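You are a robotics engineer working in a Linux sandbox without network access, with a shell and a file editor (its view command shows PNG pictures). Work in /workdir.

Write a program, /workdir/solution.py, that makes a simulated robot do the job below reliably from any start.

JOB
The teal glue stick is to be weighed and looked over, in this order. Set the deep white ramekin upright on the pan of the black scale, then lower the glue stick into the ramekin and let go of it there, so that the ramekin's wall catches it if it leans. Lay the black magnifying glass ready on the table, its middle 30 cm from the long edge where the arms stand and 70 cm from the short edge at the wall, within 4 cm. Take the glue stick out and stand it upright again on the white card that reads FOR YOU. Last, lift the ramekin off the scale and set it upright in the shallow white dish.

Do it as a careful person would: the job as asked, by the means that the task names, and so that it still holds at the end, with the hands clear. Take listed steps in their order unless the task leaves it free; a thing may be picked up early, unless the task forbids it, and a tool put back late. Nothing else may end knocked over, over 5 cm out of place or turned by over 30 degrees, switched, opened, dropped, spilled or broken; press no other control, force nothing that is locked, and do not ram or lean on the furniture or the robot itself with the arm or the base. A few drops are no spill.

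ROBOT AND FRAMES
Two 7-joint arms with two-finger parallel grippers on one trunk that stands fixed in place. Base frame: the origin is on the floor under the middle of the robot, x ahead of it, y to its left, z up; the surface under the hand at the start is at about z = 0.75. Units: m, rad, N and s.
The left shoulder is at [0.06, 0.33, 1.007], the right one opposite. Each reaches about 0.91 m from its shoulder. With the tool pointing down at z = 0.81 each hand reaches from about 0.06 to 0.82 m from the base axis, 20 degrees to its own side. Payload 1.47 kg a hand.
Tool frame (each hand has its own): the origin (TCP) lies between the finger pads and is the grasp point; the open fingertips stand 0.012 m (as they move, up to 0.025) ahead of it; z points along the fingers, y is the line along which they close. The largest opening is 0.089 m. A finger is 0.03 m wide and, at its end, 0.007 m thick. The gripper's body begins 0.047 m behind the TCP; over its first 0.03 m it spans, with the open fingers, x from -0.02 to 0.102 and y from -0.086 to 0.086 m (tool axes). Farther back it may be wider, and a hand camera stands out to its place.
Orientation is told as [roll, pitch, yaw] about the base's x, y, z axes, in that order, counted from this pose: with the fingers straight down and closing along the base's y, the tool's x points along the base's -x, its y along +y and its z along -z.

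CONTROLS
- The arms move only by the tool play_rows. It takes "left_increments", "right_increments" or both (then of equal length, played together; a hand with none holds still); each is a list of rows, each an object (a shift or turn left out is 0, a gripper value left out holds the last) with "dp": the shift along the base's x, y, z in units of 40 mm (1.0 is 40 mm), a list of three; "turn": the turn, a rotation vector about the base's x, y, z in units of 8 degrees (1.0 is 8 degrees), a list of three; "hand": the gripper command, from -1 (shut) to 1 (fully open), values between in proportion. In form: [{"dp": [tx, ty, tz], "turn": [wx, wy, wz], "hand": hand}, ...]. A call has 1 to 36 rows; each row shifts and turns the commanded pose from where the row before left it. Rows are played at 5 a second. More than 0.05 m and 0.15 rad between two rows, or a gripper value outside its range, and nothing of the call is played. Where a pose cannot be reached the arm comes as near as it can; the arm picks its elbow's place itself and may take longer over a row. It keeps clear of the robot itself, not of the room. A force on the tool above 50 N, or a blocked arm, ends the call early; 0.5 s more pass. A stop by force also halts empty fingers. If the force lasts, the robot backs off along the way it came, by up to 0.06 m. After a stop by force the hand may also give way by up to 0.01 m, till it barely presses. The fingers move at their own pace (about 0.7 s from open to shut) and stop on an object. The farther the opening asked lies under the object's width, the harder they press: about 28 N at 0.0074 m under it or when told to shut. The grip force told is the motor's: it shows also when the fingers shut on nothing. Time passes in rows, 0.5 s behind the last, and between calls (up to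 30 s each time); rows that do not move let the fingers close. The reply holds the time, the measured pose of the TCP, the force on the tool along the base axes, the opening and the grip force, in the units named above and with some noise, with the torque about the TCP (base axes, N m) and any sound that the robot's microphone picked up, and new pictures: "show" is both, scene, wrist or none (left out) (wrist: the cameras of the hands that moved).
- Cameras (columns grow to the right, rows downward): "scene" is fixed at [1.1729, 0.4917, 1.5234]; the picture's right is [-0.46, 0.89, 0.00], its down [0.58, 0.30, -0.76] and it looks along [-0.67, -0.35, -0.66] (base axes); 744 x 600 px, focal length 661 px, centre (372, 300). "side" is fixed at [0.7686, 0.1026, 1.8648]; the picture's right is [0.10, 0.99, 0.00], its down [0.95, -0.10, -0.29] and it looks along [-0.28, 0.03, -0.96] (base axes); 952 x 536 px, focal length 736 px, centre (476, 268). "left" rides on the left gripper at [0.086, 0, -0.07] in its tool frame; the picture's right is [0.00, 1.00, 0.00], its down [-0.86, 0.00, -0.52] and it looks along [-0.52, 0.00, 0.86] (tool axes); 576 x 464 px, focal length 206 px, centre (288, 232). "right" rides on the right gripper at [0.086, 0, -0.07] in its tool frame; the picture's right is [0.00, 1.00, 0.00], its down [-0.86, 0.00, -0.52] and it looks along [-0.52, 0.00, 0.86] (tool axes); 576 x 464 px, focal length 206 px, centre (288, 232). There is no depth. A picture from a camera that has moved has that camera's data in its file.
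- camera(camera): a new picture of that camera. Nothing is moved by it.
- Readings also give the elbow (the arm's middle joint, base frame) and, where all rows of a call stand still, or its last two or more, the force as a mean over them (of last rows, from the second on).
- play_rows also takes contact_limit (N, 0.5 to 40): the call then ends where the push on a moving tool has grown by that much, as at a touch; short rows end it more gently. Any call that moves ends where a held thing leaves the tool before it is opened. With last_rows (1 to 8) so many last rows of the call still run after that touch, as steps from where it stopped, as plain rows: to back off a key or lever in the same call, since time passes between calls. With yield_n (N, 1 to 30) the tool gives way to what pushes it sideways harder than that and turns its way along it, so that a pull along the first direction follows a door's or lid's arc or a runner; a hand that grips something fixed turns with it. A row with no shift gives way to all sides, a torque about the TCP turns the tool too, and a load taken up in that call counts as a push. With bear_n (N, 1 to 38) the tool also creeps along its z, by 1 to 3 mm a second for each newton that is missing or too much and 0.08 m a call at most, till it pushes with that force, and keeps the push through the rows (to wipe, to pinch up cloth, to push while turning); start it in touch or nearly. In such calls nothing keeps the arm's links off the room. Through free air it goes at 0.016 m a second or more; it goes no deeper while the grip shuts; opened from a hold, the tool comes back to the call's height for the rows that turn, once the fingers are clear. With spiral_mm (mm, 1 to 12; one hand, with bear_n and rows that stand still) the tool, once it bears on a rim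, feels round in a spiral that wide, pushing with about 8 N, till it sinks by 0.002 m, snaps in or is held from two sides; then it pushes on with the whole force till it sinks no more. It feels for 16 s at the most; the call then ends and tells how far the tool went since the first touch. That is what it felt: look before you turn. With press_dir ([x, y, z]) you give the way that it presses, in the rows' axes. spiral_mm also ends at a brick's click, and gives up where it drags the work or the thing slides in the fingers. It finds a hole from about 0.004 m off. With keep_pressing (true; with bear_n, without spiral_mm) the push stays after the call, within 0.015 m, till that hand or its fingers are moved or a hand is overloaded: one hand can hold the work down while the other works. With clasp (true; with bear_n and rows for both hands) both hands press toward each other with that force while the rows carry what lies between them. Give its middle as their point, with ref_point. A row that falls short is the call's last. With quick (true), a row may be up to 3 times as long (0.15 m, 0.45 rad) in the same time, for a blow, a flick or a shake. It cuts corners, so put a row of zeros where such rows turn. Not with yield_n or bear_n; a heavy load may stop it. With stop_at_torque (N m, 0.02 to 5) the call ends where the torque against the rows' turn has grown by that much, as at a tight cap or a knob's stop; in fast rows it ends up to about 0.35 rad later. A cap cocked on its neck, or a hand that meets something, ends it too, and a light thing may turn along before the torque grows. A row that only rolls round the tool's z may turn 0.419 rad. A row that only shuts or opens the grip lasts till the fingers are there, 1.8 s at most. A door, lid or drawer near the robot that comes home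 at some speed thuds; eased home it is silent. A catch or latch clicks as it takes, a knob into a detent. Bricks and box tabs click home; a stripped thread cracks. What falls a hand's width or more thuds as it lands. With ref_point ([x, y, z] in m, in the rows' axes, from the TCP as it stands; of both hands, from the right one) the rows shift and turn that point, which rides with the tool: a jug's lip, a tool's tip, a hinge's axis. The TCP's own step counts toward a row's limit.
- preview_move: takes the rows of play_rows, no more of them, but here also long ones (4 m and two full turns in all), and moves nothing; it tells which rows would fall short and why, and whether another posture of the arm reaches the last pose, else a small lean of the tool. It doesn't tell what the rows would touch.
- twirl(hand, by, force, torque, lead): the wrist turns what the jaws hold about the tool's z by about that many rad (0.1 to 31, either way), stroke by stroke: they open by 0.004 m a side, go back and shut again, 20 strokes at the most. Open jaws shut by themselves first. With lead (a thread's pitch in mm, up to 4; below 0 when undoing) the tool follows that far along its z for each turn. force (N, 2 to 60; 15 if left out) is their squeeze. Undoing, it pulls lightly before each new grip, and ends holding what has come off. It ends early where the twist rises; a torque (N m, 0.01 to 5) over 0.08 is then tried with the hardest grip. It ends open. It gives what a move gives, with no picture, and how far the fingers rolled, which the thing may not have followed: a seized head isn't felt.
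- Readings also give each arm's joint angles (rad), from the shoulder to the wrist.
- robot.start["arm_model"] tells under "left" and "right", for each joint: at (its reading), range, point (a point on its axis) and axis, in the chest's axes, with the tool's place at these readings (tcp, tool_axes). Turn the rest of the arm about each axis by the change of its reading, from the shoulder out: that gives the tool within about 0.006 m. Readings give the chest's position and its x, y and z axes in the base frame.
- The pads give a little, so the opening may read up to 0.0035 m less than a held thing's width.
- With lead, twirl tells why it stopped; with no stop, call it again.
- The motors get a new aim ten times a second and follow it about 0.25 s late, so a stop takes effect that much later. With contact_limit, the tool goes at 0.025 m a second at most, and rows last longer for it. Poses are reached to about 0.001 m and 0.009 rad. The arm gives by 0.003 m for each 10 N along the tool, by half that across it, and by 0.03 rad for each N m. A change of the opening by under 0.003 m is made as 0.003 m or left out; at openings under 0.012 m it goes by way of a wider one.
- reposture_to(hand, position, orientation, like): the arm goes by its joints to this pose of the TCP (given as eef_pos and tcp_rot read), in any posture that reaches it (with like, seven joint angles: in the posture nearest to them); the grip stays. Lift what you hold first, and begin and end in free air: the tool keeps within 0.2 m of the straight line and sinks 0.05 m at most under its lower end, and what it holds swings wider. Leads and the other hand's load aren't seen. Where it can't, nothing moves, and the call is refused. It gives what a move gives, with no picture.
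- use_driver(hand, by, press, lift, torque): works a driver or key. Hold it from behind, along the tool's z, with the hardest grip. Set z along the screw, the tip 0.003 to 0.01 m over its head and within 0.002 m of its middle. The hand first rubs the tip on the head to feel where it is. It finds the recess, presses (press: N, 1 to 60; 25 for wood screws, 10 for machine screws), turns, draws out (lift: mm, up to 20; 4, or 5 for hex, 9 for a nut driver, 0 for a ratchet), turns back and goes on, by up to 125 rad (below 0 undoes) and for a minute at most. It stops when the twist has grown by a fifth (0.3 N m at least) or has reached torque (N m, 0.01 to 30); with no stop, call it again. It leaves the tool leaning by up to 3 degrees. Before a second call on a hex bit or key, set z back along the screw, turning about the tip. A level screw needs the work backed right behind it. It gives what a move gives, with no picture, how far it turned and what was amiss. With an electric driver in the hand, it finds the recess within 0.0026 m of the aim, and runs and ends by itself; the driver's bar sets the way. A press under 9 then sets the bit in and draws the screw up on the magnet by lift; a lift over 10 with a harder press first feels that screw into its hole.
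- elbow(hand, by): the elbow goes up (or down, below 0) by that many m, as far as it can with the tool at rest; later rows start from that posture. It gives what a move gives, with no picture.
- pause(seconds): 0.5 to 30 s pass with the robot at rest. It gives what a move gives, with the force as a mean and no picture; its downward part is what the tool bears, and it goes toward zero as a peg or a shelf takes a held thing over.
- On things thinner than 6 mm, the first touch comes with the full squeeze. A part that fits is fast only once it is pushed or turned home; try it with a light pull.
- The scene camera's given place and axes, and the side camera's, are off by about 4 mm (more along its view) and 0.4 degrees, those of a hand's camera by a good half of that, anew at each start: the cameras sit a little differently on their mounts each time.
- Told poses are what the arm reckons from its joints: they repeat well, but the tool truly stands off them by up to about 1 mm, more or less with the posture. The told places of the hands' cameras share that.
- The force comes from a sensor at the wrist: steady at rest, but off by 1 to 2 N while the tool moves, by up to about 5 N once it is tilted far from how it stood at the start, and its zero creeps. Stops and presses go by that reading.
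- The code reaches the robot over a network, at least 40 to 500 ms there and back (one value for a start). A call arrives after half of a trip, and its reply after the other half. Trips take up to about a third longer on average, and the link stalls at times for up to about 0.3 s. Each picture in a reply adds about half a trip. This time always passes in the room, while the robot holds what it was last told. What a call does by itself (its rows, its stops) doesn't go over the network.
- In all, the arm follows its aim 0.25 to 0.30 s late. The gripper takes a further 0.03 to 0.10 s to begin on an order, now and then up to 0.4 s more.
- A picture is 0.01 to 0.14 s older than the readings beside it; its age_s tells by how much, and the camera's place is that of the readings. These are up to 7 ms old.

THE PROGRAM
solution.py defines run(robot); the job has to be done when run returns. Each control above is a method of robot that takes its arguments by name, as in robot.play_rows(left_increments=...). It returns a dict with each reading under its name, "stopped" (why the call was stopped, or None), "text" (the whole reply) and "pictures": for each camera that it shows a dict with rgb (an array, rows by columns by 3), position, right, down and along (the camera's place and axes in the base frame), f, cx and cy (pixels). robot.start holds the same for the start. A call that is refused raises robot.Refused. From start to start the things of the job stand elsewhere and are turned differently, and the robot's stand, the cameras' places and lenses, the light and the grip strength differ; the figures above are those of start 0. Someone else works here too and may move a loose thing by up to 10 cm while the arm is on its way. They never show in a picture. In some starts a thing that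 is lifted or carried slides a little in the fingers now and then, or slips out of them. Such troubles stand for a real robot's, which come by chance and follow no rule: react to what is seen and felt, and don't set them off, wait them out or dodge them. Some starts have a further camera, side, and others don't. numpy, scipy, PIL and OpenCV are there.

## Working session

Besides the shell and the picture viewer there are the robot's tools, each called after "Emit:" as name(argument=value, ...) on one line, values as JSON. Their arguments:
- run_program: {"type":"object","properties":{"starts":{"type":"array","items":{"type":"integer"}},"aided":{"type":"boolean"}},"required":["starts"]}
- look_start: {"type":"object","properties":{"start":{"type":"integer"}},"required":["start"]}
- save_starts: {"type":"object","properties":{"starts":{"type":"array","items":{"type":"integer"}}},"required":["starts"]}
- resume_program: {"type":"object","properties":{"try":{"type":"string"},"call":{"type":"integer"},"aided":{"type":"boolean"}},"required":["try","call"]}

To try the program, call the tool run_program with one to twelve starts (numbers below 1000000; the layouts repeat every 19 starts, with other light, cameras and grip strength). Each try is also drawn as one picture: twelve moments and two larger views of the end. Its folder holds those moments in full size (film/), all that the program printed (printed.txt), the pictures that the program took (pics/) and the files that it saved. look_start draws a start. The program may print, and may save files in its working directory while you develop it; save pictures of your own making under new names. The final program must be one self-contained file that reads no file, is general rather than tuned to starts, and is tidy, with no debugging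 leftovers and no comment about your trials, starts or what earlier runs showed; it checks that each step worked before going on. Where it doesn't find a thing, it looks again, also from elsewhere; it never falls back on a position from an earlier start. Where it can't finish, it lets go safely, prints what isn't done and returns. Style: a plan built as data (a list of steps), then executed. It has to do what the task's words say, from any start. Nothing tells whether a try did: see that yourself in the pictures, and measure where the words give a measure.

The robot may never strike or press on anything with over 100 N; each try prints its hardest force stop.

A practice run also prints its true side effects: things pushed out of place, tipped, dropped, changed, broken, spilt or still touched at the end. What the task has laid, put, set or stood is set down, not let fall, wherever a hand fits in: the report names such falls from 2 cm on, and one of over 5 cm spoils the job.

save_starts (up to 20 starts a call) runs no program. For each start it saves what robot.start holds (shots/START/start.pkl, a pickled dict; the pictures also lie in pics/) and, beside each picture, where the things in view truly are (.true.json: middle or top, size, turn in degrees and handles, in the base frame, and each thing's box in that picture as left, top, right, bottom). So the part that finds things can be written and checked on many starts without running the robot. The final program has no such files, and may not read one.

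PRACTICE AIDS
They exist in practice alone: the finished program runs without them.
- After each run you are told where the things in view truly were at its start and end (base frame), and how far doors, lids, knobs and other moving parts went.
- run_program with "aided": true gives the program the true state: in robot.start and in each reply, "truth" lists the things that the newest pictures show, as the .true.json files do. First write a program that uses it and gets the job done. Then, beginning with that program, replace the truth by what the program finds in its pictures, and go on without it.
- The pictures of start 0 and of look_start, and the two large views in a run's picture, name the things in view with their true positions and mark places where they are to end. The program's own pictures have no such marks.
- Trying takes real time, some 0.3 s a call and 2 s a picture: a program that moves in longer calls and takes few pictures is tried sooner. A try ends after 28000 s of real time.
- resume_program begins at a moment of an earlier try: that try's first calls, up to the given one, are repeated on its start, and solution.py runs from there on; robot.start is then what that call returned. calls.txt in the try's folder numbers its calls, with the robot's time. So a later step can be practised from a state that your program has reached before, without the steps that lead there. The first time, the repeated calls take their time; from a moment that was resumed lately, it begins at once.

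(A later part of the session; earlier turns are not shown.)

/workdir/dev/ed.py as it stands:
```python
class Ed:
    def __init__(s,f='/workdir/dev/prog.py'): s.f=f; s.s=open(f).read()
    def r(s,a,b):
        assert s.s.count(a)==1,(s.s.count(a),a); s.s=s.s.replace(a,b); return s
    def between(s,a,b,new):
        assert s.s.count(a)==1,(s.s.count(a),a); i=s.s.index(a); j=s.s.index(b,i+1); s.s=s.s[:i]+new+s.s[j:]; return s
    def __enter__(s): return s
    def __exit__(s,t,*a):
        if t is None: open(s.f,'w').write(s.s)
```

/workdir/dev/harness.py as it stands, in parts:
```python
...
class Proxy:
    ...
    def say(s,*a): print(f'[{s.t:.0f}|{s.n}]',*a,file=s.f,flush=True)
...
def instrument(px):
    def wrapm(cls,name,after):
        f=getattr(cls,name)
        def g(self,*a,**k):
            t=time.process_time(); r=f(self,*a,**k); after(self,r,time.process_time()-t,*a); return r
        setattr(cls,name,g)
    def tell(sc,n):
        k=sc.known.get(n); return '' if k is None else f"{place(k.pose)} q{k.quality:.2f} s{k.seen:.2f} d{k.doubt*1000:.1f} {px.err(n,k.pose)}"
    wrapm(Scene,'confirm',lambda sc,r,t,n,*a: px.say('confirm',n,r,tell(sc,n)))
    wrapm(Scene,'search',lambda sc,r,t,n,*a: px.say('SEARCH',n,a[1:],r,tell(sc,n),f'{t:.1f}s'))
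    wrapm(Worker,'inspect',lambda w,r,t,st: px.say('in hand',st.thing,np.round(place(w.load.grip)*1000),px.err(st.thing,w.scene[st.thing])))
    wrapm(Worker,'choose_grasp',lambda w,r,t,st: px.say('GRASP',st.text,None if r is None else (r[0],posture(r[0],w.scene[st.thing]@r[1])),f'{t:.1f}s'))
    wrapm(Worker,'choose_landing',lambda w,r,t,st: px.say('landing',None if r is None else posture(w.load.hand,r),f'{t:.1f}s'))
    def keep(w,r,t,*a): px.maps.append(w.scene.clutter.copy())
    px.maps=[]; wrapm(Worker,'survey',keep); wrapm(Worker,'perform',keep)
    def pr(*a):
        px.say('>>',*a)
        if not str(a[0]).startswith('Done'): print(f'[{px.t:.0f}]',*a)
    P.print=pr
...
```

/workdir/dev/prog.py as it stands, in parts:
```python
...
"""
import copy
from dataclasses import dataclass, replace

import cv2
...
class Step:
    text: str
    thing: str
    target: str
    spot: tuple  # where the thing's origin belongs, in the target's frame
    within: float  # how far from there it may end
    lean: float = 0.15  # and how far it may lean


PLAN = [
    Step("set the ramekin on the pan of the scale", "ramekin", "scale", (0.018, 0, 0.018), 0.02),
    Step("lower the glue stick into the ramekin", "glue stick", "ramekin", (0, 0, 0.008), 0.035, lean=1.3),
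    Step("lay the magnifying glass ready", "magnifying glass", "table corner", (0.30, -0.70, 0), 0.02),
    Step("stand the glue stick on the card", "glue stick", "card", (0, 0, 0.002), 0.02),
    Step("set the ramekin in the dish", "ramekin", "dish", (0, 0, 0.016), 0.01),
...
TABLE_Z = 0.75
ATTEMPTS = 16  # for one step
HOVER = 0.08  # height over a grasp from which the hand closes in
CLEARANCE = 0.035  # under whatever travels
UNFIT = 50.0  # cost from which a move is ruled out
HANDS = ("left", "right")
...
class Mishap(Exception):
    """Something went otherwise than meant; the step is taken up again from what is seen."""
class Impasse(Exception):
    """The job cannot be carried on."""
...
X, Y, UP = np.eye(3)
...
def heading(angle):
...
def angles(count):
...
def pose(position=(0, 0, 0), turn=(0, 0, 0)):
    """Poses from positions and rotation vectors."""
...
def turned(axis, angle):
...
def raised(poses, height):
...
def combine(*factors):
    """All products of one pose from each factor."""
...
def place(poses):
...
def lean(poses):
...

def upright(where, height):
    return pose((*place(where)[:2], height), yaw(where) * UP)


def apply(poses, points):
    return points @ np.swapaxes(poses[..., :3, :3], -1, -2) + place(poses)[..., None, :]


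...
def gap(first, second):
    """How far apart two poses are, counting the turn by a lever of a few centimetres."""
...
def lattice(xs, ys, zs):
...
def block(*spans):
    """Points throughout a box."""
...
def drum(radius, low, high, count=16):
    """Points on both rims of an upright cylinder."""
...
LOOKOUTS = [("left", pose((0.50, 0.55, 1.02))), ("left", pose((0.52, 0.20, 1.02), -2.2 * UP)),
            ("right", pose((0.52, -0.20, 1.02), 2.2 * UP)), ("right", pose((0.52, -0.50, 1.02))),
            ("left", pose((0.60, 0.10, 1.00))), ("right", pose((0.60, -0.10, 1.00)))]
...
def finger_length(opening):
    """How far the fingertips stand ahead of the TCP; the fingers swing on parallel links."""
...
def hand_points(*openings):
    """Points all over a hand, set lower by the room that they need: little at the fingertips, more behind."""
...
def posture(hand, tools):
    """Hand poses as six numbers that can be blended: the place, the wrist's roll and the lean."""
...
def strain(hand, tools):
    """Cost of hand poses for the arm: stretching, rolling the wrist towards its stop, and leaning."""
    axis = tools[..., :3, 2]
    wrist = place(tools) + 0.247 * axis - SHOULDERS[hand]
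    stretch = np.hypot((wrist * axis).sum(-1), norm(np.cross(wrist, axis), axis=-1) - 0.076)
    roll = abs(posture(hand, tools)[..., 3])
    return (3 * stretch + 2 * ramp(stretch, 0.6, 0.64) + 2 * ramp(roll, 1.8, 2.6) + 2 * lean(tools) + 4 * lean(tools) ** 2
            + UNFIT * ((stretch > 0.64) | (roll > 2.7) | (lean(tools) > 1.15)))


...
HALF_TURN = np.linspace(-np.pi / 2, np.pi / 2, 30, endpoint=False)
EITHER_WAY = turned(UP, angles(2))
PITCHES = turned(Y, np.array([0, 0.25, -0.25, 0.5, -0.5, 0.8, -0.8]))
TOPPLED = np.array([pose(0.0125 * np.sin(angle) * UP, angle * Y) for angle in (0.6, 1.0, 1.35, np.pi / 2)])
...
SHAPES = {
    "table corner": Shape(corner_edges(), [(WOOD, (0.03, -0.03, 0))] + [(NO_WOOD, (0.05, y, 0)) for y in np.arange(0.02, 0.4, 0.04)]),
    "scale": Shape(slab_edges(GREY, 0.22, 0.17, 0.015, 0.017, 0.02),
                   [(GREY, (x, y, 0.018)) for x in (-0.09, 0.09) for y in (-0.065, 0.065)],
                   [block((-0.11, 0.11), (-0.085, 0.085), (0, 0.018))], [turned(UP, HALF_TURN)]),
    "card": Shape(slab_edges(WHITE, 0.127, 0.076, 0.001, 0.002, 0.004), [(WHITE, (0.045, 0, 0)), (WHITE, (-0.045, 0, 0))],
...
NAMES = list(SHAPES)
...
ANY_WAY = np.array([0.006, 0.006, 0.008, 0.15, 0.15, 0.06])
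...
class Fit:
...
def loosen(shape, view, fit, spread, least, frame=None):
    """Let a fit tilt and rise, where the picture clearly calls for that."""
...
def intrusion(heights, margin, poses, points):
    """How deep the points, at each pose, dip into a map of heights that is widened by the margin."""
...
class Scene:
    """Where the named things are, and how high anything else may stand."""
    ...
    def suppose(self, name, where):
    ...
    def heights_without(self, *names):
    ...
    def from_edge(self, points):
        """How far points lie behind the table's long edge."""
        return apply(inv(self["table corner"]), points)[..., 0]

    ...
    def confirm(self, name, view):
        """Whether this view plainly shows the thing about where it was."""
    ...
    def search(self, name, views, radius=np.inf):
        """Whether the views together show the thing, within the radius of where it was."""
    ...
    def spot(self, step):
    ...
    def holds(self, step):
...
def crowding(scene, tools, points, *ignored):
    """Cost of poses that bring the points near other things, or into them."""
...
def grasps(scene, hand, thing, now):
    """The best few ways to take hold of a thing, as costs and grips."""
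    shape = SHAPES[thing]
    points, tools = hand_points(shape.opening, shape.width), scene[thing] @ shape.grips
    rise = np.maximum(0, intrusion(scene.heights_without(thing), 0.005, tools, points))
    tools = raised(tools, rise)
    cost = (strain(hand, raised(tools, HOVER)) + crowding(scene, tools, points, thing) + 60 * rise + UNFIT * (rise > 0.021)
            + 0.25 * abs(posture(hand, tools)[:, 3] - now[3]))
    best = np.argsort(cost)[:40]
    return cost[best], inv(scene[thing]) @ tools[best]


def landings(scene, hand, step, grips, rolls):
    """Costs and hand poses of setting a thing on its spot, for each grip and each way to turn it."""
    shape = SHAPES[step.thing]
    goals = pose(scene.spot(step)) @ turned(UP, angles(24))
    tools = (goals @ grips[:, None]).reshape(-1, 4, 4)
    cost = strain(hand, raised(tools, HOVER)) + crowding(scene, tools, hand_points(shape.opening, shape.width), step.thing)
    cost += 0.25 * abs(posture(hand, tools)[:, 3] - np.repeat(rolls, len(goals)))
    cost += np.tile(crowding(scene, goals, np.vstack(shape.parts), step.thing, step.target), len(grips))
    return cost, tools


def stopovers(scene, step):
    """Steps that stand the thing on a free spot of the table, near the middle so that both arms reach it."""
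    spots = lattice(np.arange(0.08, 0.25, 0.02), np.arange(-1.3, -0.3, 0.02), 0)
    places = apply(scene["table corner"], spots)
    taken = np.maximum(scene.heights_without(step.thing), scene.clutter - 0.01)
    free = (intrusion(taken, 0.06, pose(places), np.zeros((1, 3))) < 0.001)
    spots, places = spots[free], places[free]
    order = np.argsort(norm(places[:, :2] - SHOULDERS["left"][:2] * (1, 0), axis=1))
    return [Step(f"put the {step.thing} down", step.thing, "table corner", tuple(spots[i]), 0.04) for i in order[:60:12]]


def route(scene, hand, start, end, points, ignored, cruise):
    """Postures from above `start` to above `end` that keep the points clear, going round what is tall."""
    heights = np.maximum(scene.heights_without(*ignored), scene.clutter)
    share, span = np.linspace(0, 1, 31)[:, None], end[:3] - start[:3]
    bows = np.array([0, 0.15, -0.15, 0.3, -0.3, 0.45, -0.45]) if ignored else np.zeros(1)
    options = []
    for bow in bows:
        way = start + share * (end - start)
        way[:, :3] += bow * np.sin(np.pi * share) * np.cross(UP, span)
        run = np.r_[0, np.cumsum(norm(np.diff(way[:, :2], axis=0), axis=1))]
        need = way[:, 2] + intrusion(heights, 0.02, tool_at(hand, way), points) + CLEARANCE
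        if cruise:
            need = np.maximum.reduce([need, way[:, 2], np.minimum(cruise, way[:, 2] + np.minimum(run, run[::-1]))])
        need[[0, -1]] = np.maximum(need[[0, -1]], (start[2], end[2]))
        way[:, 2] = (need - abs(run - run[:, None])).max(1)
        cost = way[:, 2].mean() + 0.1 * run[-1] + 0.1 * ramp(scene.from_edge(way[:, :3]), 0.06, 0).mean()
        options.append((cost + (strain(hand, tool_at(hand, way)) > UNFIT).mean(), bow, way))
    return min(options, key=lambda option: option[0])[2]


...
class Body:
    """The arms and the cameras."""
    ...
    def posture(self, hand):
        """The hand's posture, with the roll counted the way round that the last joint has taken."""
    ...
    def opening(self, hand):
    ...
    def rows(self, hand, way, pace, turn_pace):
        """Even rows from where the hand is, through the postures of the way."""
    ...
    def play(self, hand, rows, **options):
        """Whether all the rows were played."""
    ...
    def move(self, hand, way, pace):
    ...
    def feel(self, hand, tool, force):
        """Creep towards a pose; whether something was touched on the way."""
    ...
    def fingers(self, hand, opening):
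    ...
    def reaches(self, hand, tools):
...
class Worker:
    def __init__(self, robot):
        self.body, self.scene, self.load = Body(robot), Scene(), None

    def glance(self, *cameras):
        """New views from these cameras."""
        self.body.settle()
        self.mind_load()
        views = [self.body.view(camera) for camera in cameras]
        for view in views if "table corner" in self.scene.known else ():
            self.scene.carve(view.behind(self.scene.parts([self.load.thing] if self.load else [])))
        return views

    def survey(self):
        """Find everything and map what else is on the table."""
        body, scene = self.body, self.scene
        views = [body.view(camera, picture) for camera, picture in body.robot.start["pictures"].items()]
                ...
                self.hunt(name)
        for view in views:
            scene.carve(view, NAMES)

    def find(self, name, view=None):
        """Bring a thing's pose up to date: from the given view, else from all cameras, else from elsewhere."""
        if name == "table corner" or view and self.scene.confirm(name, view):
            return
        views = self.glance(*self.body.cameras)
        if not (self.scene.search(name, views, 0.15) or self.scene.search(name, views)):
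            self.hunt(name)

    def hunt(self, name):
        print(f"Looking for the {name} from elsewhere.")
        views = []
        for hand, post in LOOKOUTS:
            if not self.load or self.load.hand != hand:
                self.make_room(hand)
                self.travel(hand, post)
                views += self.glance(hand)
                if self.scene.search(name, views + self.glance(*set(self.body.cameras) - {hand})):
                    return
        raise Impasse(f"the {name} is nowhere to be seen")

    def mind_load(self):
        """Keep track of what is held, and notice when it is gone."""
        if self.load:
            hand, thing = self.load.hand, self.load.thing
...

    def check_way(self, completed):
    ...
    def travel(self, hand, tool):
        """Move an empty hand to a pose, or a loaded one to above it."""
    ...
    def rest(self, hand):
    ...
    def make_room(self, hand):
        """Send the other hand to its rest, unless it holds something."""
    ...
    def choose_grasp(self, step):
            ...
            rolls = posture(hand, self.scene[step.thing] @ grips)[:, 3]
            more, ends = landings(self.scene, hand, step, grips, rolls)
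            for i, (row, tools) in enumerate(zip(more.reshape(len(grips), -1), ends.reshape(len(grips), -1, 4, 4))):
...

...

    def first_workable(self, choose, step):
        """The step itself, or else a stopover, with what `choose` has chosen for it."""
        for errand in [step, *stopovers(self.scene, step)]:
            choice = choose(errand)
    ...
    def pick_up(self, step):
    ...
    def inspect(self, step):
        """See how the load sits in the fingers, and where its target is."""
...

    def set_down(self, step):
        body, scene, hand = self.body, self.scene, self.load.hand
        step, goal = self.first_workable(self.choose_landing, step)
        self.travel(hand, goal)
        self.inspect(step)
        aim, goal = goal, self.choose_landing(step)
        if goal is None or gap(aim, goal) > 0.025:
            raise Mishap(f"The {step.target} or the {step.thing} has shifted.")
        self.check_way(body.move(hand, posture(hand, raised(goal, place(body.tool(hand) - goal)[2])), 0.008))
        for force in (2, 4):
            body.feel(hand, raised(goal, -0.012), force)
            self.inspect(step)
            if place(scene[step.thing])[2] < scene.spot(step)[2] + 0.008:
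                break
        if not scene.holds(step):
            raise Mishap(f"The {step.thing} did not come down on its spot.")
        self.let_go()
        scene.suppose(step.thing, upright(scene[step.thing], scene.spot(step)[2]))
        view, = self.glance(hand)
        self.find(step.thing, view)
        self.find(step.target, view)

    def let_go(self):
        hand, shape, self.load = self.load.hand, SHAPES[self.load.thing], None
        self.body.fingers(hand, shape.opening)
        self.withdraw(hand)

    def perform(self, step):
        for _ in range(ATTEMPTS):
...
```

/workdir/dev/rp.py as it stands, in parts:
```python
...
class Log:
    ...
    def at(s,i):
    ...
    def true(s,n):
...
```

```bash
cd /workdir && cat > /tmp/e.py <<'EOF'
import sys; sys.path.insert(0,'/workdir/dev')
from ed import Ed
with Ed() as e:
    e.r("half, tip = opening / 2, 0.0024 - finger_length(opening)","half, tip = opening / 2, 0.001 - finger_length(opening)")
    e.r("loosen(SHAPES[name], view, fit, ANY_WAY, 0.007)","loosen(SHAPES[name], view, fit, ANY_WAY, 0.011)")
EOF
python /tmp/e.py; cat > dev/o2.py <<'EOF'
import sys; sys.path.insert(0,'/workdir/dev')
from rp import *
L=Log('009_start0'); L.at(8); sc=Scene(); sc.clutter=L.maps[-1]
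for n in NAMES[1:]: sc.known[n]=Fit(L.true(n),1,1,0.001)
sc.known['table corner']=Fit(pose((0.4,0.89,0.75)),1,1,0.001)
sc.known['ramekin']=Fit(pose((0.578,0.04,0.768)),1,1,0.001)
def best(step):
    o=[]
    for hand in HANDS:
        cost,grips=grasps(sc,hand,step.thing,np.zeros(6)); rolls=posture(hand,sc[step.thing]@grips)[:,3]
        more,ends=landings(sc,hand,step,grips,rolls); tot=cost[:,None]+more.reshape(len(grips),-1); i,j=np.unravel_index(tot.argmin(),tot.shape)
        o.append((tot[i,j],hand,cost[i],lean(sc[step.thing]@grips[i]),lean(ends.reshape(len(grips),-1,4,4)[i,j])))
    return min(o)
G='glue stick'
def show(step):
    c,h,c0,l0,l1=best(step)
    if c<UNFIT: return f"{h[0]}{c:3.0f}({l0:.1f},{l1:.1f})"
    return 'S' if any(best(s)[0]<UNFIT for s in stopovers(sc,step)) else 'NONE'
print([s.spot for s in stopovers(sc,PLAN[3])])
for name,centre,tilt,zz in (('lean55',(0.578,0.04),0.96,0.776),('lean65',(0.578,0.04),1.13,0.776),('across',(0.578,0.04),np.pi/2,0.814)):
    r=[]
    for a in angles(8):
        back=0.028 if tilt<1.5 else 0.0485
        sc.known[G]=Fit(pose(np.r_[centre,zz+0.0125*np.sin(tilt)]-back*heading(a))@turned(UP,a)@turned(Y,tilt),1,1,0.001); r.append(show(PLAN[3]))
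    print(name,*r)
for step,places in ((PLAN[1],[(0.5,0.2,0.75),(0.7,0.2,0.75),(0.78,0.2,0.75),(0.5,0.07,0.768),(0.5,-0.22,0.75)]),(PLAN[3],[(0.52,-0.03,0.768),(0.5,-0.22,0.75),(0.56,-0.31,0.752),(0.55,0.2,0.75)])):
    for p in places:
        r=[]
        for a in angles(8):
            sc.known[G]=Fit(pose(np.array(p)+0.0125*UP-0.0485*heading(a))@turned(UP,a)@turned(Y,np.pi/2),1,1,0.001); r.append(show(step))
        print(step.target,p,*r,flush=True)
EOF
python dev/o2.py
```

```text
[(np.float64(0.08), np.float64(-0.6999999999999995), np.float64(0.0)), (np.float64(0.08), np.float64(-0.5999999999999994), np.float64(0.0)), (np.float64(0.1), np.float64(-0.5799999999999994), np.float64(0.0)), (np.float64(0.18000000000000002), np.float64(-0.6799999999999995), np.float64(0.0)), (np.float64(0.2), np.float64(-0.6799999999999995), np.float64(0.0))]
lean55 l 10(0.3,0.8) l  9(0.2,0.8) r  9(0.3,0.8) r  8(0.5,0.5) r  8(0.5,0.5) r  8(0.5,0.5) r  8(0.5,0.5) r  8(0.5,0.5)
lean65 NONE NONE S r 12(1.1,0.0) r 11(1.1,0.0) r 11(1.1,0.0) r 11(1.1,0.0) NONE
across NONE l 14(0.8,0.8) l 14(0.8,0.8) r 12(0.8,0.8) r 12(0.8,0.8) r 12(0.8,0.8) r 12(0.8,0.8) r 14(0.8,0.8)
ramekin (0.5, 0.2, 0.75) NONE l 14(0.8,0.8) l 12(0.8,0.8) l 12(0.8,0.8) l 12(0.8,0.8) l 13(0.8,0.8) NONE NONE
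ramekin (0.7, 0.2, 0.75) NONE NONE l 13(0.8,0.8) l 12(0.8,0.8) l 12(0.8,0.8) l 15(0.8,0.8) NONE NONE
ramekin (0.78, 0.2, 0.75) NONE NONE NONE l 13(0.8,0.8) l 13(0.8,0.8) l 14(0.8,0.8) NONE NONE
ramekin (0.5, 0.07, 0.768) NONE NONE l 15(0.8,0.8) l 13(0.8,0.8) l 13(0.8,0.8) r 15(0.8,0.8) NONE NONE
ramekin (0.5, -0.22, 0.75) NONE l 16(0.8,0.8) l 15(0.8,0.8) r 13(0.8,0.8) r 12(0.8,0.8) r 12(0.8,0.8) r 12(0.8,0.8) r 15(0.8,0.8)
card (0.52, -0.03, 0.768) NONE NONE NONE NONE r 13(0.8,0.8) r 12(0.8,0.8) r 13(0.8,0.8) r 16(0.8,0.8)
card (0.5, -0.22, 0.75) NONE r 16(0.8,0.8) r 15(0.8,0.8) r 13(0.8,0.8) r 12(0.8,0.8) r 12(0.8,0.8) r 12(0.8,0.8) r 15(0.8,0.8)
card (0.56, -0.31, 0.752) NONE r 19(0.8,0.8) r 12(0.8,0.8) r 12(0.8,0.8) r 12(0.8,0.8) r 12(0.8,0.8) r 12(0.8,0.8) r 18(0.8,0.8)
card (0.55, 0.2, 0.75) NONE l 16(0.8,0.8) l 15(0.8,0.8) l 14(0.8,0.8) r 13(0.8,0.8) r 13(0.8,0.8) NONE NONE
```

```bash
cd /workdir && cat > /tmp/e.py <<'EOF'
import sys; sys.path.insert(0,'/workdir/dev')
from ed import Ed
with Ed() as e:
    e.r("    lean: float = 0.15  # and how far it may lean\n","    lean: float = 0.15  # and how far it may lean\n    lying: bool = False  # on its side, with its top towards the robot\n")
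    e.between("def upright(where","def apply(","")
    e.r("PITCHES = turned(Y, np.array([0, 0.25, -0.25, 0.5, -0.5, 0.8, -0.8]))","PITCHES = turned(Y, np.array([0, 0.25, -0.25, 0.5, -0.5, 0.8, -0.8, 1.2, -1.2, 1.57, -1.57]))")
    e.r("(lean(tools) > 1.15)","(lean(tools) > 1.0)")
    e.r("UNFIT * (rise > 0.021)","UNFIT * (rise > 0.026)")
    e.r('''        return apply(inv(self["table corner"]), points)[..., 0]''','''        if "table corner" not in self.known:
            return np.full(points.shape[:-1], np.inf)
        return apply(inv(self["table corner"]), points)[..., 0]''')
    e.between("def landings(","def route(",'''def landings(scene, hand, step, grips, rolls):
    """The ways to turn a thing on its spot, as poses of the thing, and their costs for each grip."""
    shape = SHAPES[step.thing]
    body = np.vstack(shape.parts)
    if step.lying:
        on_side = pose((-body[:, 2].max() / 2, 0, shape.width / 2), np.pi / 2 * Y)
        goals = pose(scene.spot(step)) @ turned(UP, np.pi + np.linspace(-0.8, 0.8, 7)) @ on_side
    else:
        goals = pose(scene.spot(step)) @ turned(UP, angles(24))
    tools = (goals @ grips[:, None]).reshape(-1, 4, 4)
    cost = strain(hand, raised(tools, HOVER)) + crowding(scene, tools, hand_points(shape.opening, shape.width), step.thing)
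    cost += 0.25 * abs(posture(hand, tools)[:, 3] - np.repeat(rolls, len(goals)))
    return cost.reshape(len(grips), -1) + crowding(scene, goals, body, step.thing, step.target), goals


def stopovers(scene, thing):
    """Steps that put the thing on a free spot of the table, near the middle so that both arms reach it."""
    spots = lattice(np.arange(0.1, 0.25, 0.02), np.arange(-1.3, -0.3, 0.02), 0)
    places = apply(scene["table corner"], spots)
    taken = np.maximum(scene.heights_without(thing), scene.clutter - 0.01)
    crowded = intrusion(taken, 0.075, pose(places), np.zeros((1, 3))) > 0.001
    order = np.argsort(norm(places[:, :2], axis=1) + 0.5 * abs(places[:, 1]) + crowded)[:32:8]
    ways = (False, True) if len(SHAPES[thing].rests) > 1 else (False,)
    return [Step(f"put the {thing} down", thing, "table corner", tuple(spots[i]), 0.08, np.pi, lying)
            for lying in ways for i in order]


''')
    e.r('''        for view in views if "table corner" in self.scene.known else ():''','''        for view in views:''')
    e.between("    def find(self, name, view=None):","    def mind_load(self):",'''    def find(self, name, view=None):
        """Bring a thing's pose up to date: from the given view, else from all cameras, else from elsewhere."""
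        if name == "table corner" or view and self.scene.confirm(name, view):
            return
        views = self.glance(*self.body.cameras)
        if not (self.scene.search(name, views, 0.15) or self.scene.search(name, views)):
            self.hunt(name)
            raise Mishap(f"The {name} had to be looked for from elsewhere.")

    def hunt(self, name):
        """Take the free hands to one lookout after another, until the thing shows."""
        views = []
        for hand, post in LOOKOUTS:
            if not self.load or self.load.hand != hand:
                self.make_room(hand)
                self.travel(hand, post)
                views += self.glance(hand)
                self.rest(hand)
                if self.scene.search(name, views + self.glance(*self.body.cameras)):
                    return
        raise Impasse(f"the {name} is nowhere to be seen")

''')
    e.between("            more, ends = landings(","    def first_workable",'''            more, goals = landings(self.scene, hand, step, grips, rolls)
            options += [(cost[i] + row.min(), hand, grips[i], goals[row.argmin()]) for i, row in enumerate(more)]
        for cost, hand, grip, goal in sorted(options, key=lambda option: option[0])[:10]:
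            if cost < UNFIT:
                self.make_room(hand)
                start, end = self.scene[step.thing] @ grip, goal @ grip
                if self.body.reaches(hand, [raised(start, HOVER), start, raised(start, HOVER), raised(end, HOVER), end]):
                    return hand, grip
        return None

    def choose_landing(self, step):
        """The cheapest pose for the load on the step's spot, or None."""
        hand, grip = self.load.hand, self.load.grip
        (cost,), goals = landings(self.scene, hand, step, grip[None], self.body.posture(hand)[3])
        for i in np.argsort(cost)[:6]:
            if cost[i] < UNFIT and self.body.reaches(hand, [raised(goals[i] @ grip, CLEARANCE), goals[i] @ grip]):
                return goals[i]
        return None

''')
    e.r("*stopovers(self.scene, step)]","*stopovers(self.scene, step.thing)]")
    e.between("    def set_down(self, step):","    def let_go(self):",'''    def set_down(self, step):
        body, scene, load = self.body, self.scene, self.load
        step, goal = self.first_workable(self.choose_landing, step)
        aim = goal @ load.grip
        self.travel(load.hand, aim)
        self.inspect(step)
        goal = self.choose_landing(step)
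        if goal is None or gap(aim, goal @ load.grip) > 0.025:
            raise Mishap(f"The {step.target} or the {step.thing} has shifted.")
        aim = goal @ load.grip
        self.check_way(body.move(load.hand, posture(load.hand, raised(aim, place(body.tool(load.hand) - aim)[2])), 0.008))
        for force in (2, 4):
            body.feel(load.hand, raised(aim, -0.012), force)
            self.inspect(step)
            if place(scene[step.thing])[2] < place(goal)[2] + 0.008:
                break
        if not scene.holds(step):
            raise Mishap(f"The {step.thing} did not come down on its spot.")
        self.let_go()
        scene.suppose(step.thing, goal)
        view, = self.glance(load.hand)
        self.find(step.thing, view)
        self.find(step.target, view)

''')
    i=e.s.index("    def perform(self, step):")
    e.s=e.s[:i]+'''    def perform(self, step, once_done=False):
        """Carry out a step until it is seen to hold. One that was done before is first only looked over."""
        for _ in range(ATTEMPTS):
            try:
                if once_done and not self.load:
                    self.find(step.thing)
                    self.find(step.target)
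                    if self.scene.holds(step):
                        return
                if not self.load:
                    self.pick_up(step)
                self.set_down(step)
                if self.scene.holds(step):
                    return
            except Mishap as mishap:
                print(mishap)
        raise Impasse("too many attempts")

    def stand_back(self):
        """Put down what is held, on a free spot if it can be, and take both hands away."""
        if self.load:
            with suppress(*self.troubles):
                self.set_down(stopovers(self.scene, self.load.thing)[0])
        if self.load:
            tool = self.body.tool(self.load.hand)
            self.body.feel(self.load.hand, raised(tool, TABLE_Z - place(tool)[2]), 2)
            self.let_go()
        for hand in HANDS:
            with suppress(*self.troubles):
                self.rest(hand)


def run(robot):
    worker, to_do = Worker(robot), list(PLAN)
    try:
        worker.survey()
        while to_do:
            worker.perform(to_do[0])
            print("Done:", to_do.pop(0).text)
        worker.stand_back()
        to_do = [step for i, step in enumerate(PLAN) if all(later.thing != step.thing for later in PLAN[i + 1:])]
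        while to_do:
            worker.perform(to_do[0], once_done=True)
            to_do.pop(0)
        print("The job is done.")
    except worker.troubles as reason:
        print(f"Stopping ({reason}). Not done:", "; ".join(step.text for step in to_do))
    worker.stand_back()
'''
    e.r("        self.body, self.scene, self.load = Body(robot), Scene(), None\n","        self.body, self.scene, self.load = Body(robot), Scene(), None\n        self.troubles = (Mishap, Impasse, robot.Refused)\n")
    e.r("import copy\n","import copy\nfrom contextlib import suppress\n")
with Ed('/workdir/dev/harness.py') as e:
    e.r("None if r is None else posture(w.load.hand,r)","st.text,st.lying,None if r is None else posture(w.load.hand,r@w.load.grip)")
    e.r("px.say('GRASP',st.text,","r is not None and px.say('GRASP',st.text,st.lying,")
    e.s+='''
def dropper(table):
    """table: start number -> list of (carry number, share of the way, tilt rad, tilt heading rad, speed-keeping)"""
    import os,re
    start=int(re.search(r'start(\\d+)',os.getcwd()).group(1))
    def hook(px):
        todo=list(table.get(start,[])); state={'n':0}; move=Body.move
        def mv(self,hand,way,pace):
            if pace==0.018 and norm(np.atleast_2d(way)[-1,:2]-self.posture(hand)[:2])>0.05:
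                state['n']+=1
                if todo and todo[0][0]==state['n']:
                    _,share,tilt,head=todo.pop(0); rows=self.rows(hand,way,pace,0.07); k=max(1,int(len(rows)*share)); rows=rows[:k]
                    n=int(np.ceil(tilt/0.1)); t=(-np.cross(UP,heading(head))*-tilt/max(n,1)/np.radians(8))
                    rows+=[{'turn':t.tolist()}]*n
                    if n: rows+=[{}]*3
                    rows[-1]=dict(rows[-1],hand=0.6 if self.opening(hand)>0.015 else -0.1)
                    self.play(hand,rows); self.play(hand,[{}]*3)
                    self.play(hand,[{'dp':[0,0,0.5]}]*3+[{'turn':(-t).tolist()}]*n); self.fingers(hand,0)
                    px.say('FORCED DROP'); self.reading=dict(self.reading,stopped='forced drop'); return False
            return move(self,hand,way,pace)
        Body.move=mv
    return hook
'''
with Ed('/workdir/dev/o2.py') as e:
    e.r("more,ends=landings(","more,goals=landings(").r("lean(ends.reshape(len(grips),-1,4,4)[i,j])","lean(goals[j]@grips[i])")
    e.r("return 'S' if any(best(s)[0]<UNFIT for s in stopovers(sc,step)) else 'NONE'","return next(('SL' if s.lying else 'S' for s in stopovers(sc,step.thing) if best(s)[0]<UNFIT),'NONE')")
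    e.r("print([s.spot for s in stopovers(sc,PLAN[3])])","print(np.array([s.spot[:2] for s in stopovers(sc,G)]).ravel())").r("('lean65',(0.578,0.04),1.13,0.776)","('lean62',(0.578,0.04),1.08,0.776)")
EOF
python /tmp/e.py && python dev/o2.py
```

```text
[ 0.1  -0.68  0.16 -0.68  0.14 -0.62  0.14 -0.6   0.1  -0.68  0.16 -0.68  0.14 -0.62  0.14 -0.6 ]
lean55 l 10(0.3,0.8) l  9(0.2,0.8) r  9(0.3,0.8) r  8(0.5,0.5) r  8(0.5,0.5) r  8(0.5,0.5) r  8(0.5,0.5) r  8(0.5,0.5)
lean62 l 12(0.3,0.8) l 10(0.3,0.8) r 11(0.3,0.8) r  9(0.6,0.5) r  9(0.6,0.5) r  9(0.6,0.5) r  9(0.6,0.5) r 10(0.3,0.8)
across SL l 14(0.8,0.8) l 14(0.8,0.8) r 12(0.8,0.8) r 12(0.8,0.8) r 12(0.8,0.8) r 12(0.8,0.8) r 13(0.8,0.8)
ramekin (0.5, 0.2, 0.75) SL l 14(0.8,0.8) l 12(0.8,0.8) l 12(0.8,0.8) l 12(0.8,0.8) l 13(0.8,0.8) r 15(0.8,0.8) SL
ramekin (0.7, 0.2, 0.75) SL SL l 13(0.8,0.8) l 12(0.8,0.8) l 12(0.8,0.8) l 15(0.8,0.8) l 15(0.8,0.8) SL
ramekin (0.78, 0.2, 0.75) NONE SL l 14(0.8,0.8) l 13(0.8,0.8) l 13(0.8,0.8) l 14(0.8,0.8) SL NONE
ramekin (0.5, 0.07, 0.768) NONE NONE l 15(0.8,0.8) l 13(0.8,0.8) l 13(0.8,0.8) r 15(0.8,0.8) NONE NONE
ramekin (0.5, -0.22, 0.75) SL l 16(0.8,0.8) l 15(0.8,0.8) r 13(0.8,0.8) r 12(0.8,0.8) r 12(0.8,0.8) r 12(0.8,0.8) r 15(0.8,0.8)
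card (0.52, -0.03, 0.768) NONE NONE NONE NONE r 13(0.8,0.8) r 12(0.8,0.8) r 13(0.8,0.8) r 16(0.8,0.8)
card (0.5, -0.22, 0.75) SL r 16(0.8,0.8) r 15(0.8,0.8) r 13(0.8,0.8) r 12(0.8,0.8) r 12(0.8,0.8) r 12(0.8,0.8) r 15(0.8,0.8)
card (0.56, -0.31, 0.752) SL r 17(0.8,0.8) r 12(0.8,0.8) r 12(0.8,0.8) r 12(0.8,0.8) r 12(0.8,0.8) r 12(0.8,0.8) r 17(0.8,0.8)
card (0.55, 0.2, 0.75) SL l 16(0.8,0.8) l 15(0.8,0.8) l 14(0.8,0.8) r 13(0.8,0.8) r 13(0.8,0.8) SL SL
```

```bash
cd /workdir && cat > /tmp/e.py <<'EOF'
import sys; sys.path.insert(0,'/workdir/dev')
from ed import Ed
with Ed() as e:
    e.r("PITCHES = turned(Y, np.array([0, 0.25, -0.25, 0.5, -0.5, 0.8, -0.8, 1.2, -1.2, 1.57, -1.57]))",
        "PITCHES = turned(Y, np.array([0, 0.25, -0.25, 0.5, -0.5, 0.8, -0.8]))\nCROSSWISE = combine(pose(lattice(0, 0, (0.025, 0.05, 0.075))), turned(Y, np.array([1.2, -1.2, 1.57, -1.57])))")
    e.r("grips=combine(turned(UP, angles(24)), pose((0, 0, 0.078)), PITCHES)),","grips=combine(turned(UP, angles(24)), np.vstack([pose(0.078 * UP) @ PITCHES, CROSSWISE]))),")
    e.r("    best = np.argsort(cost)[:40]\n","    best = np.argsort(cost)[:np.clip((cost < UNFIT).sum(), 1, 120)]\n")
    e.r("[block((-0.11, 0.11), (-0.085, 0.085), (0, 0.018))], [turned(UP, HALF_TURN)]),","[block((-0.11, 0.11), (-0.085, 0.085), (0, 0.018)), TARE_KEY], [turned(UP, HALF_TURN)]),")
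    e.r("\n# In the order in which","TARE_KEY = drum(0.012, 0, 0.024) + (-0.086, -0.055, 0)\n\n# In the order in which")
EOF
python /tmp/e.py; cat > solution.py <<'EOF'
import sys; sys.path.insert(0,'/workdir/dev')
import harness
T={1:[(1,0.75,0,0),(3,0.3,0.7,0.0)],2:[(2,0.4,0.7,3.14)],3:[(2,1.0,0.5,1.0)],4:[(3,0.7,0,0),(5,0.6,0.7,1.5)],6:[(4,0.3,0.6,-1.5)],7:[(5,0.8,0,0)]}
def run(robot): harness.run(robot,harness.dropper(T))
EOF
```

```text
(no output)
```

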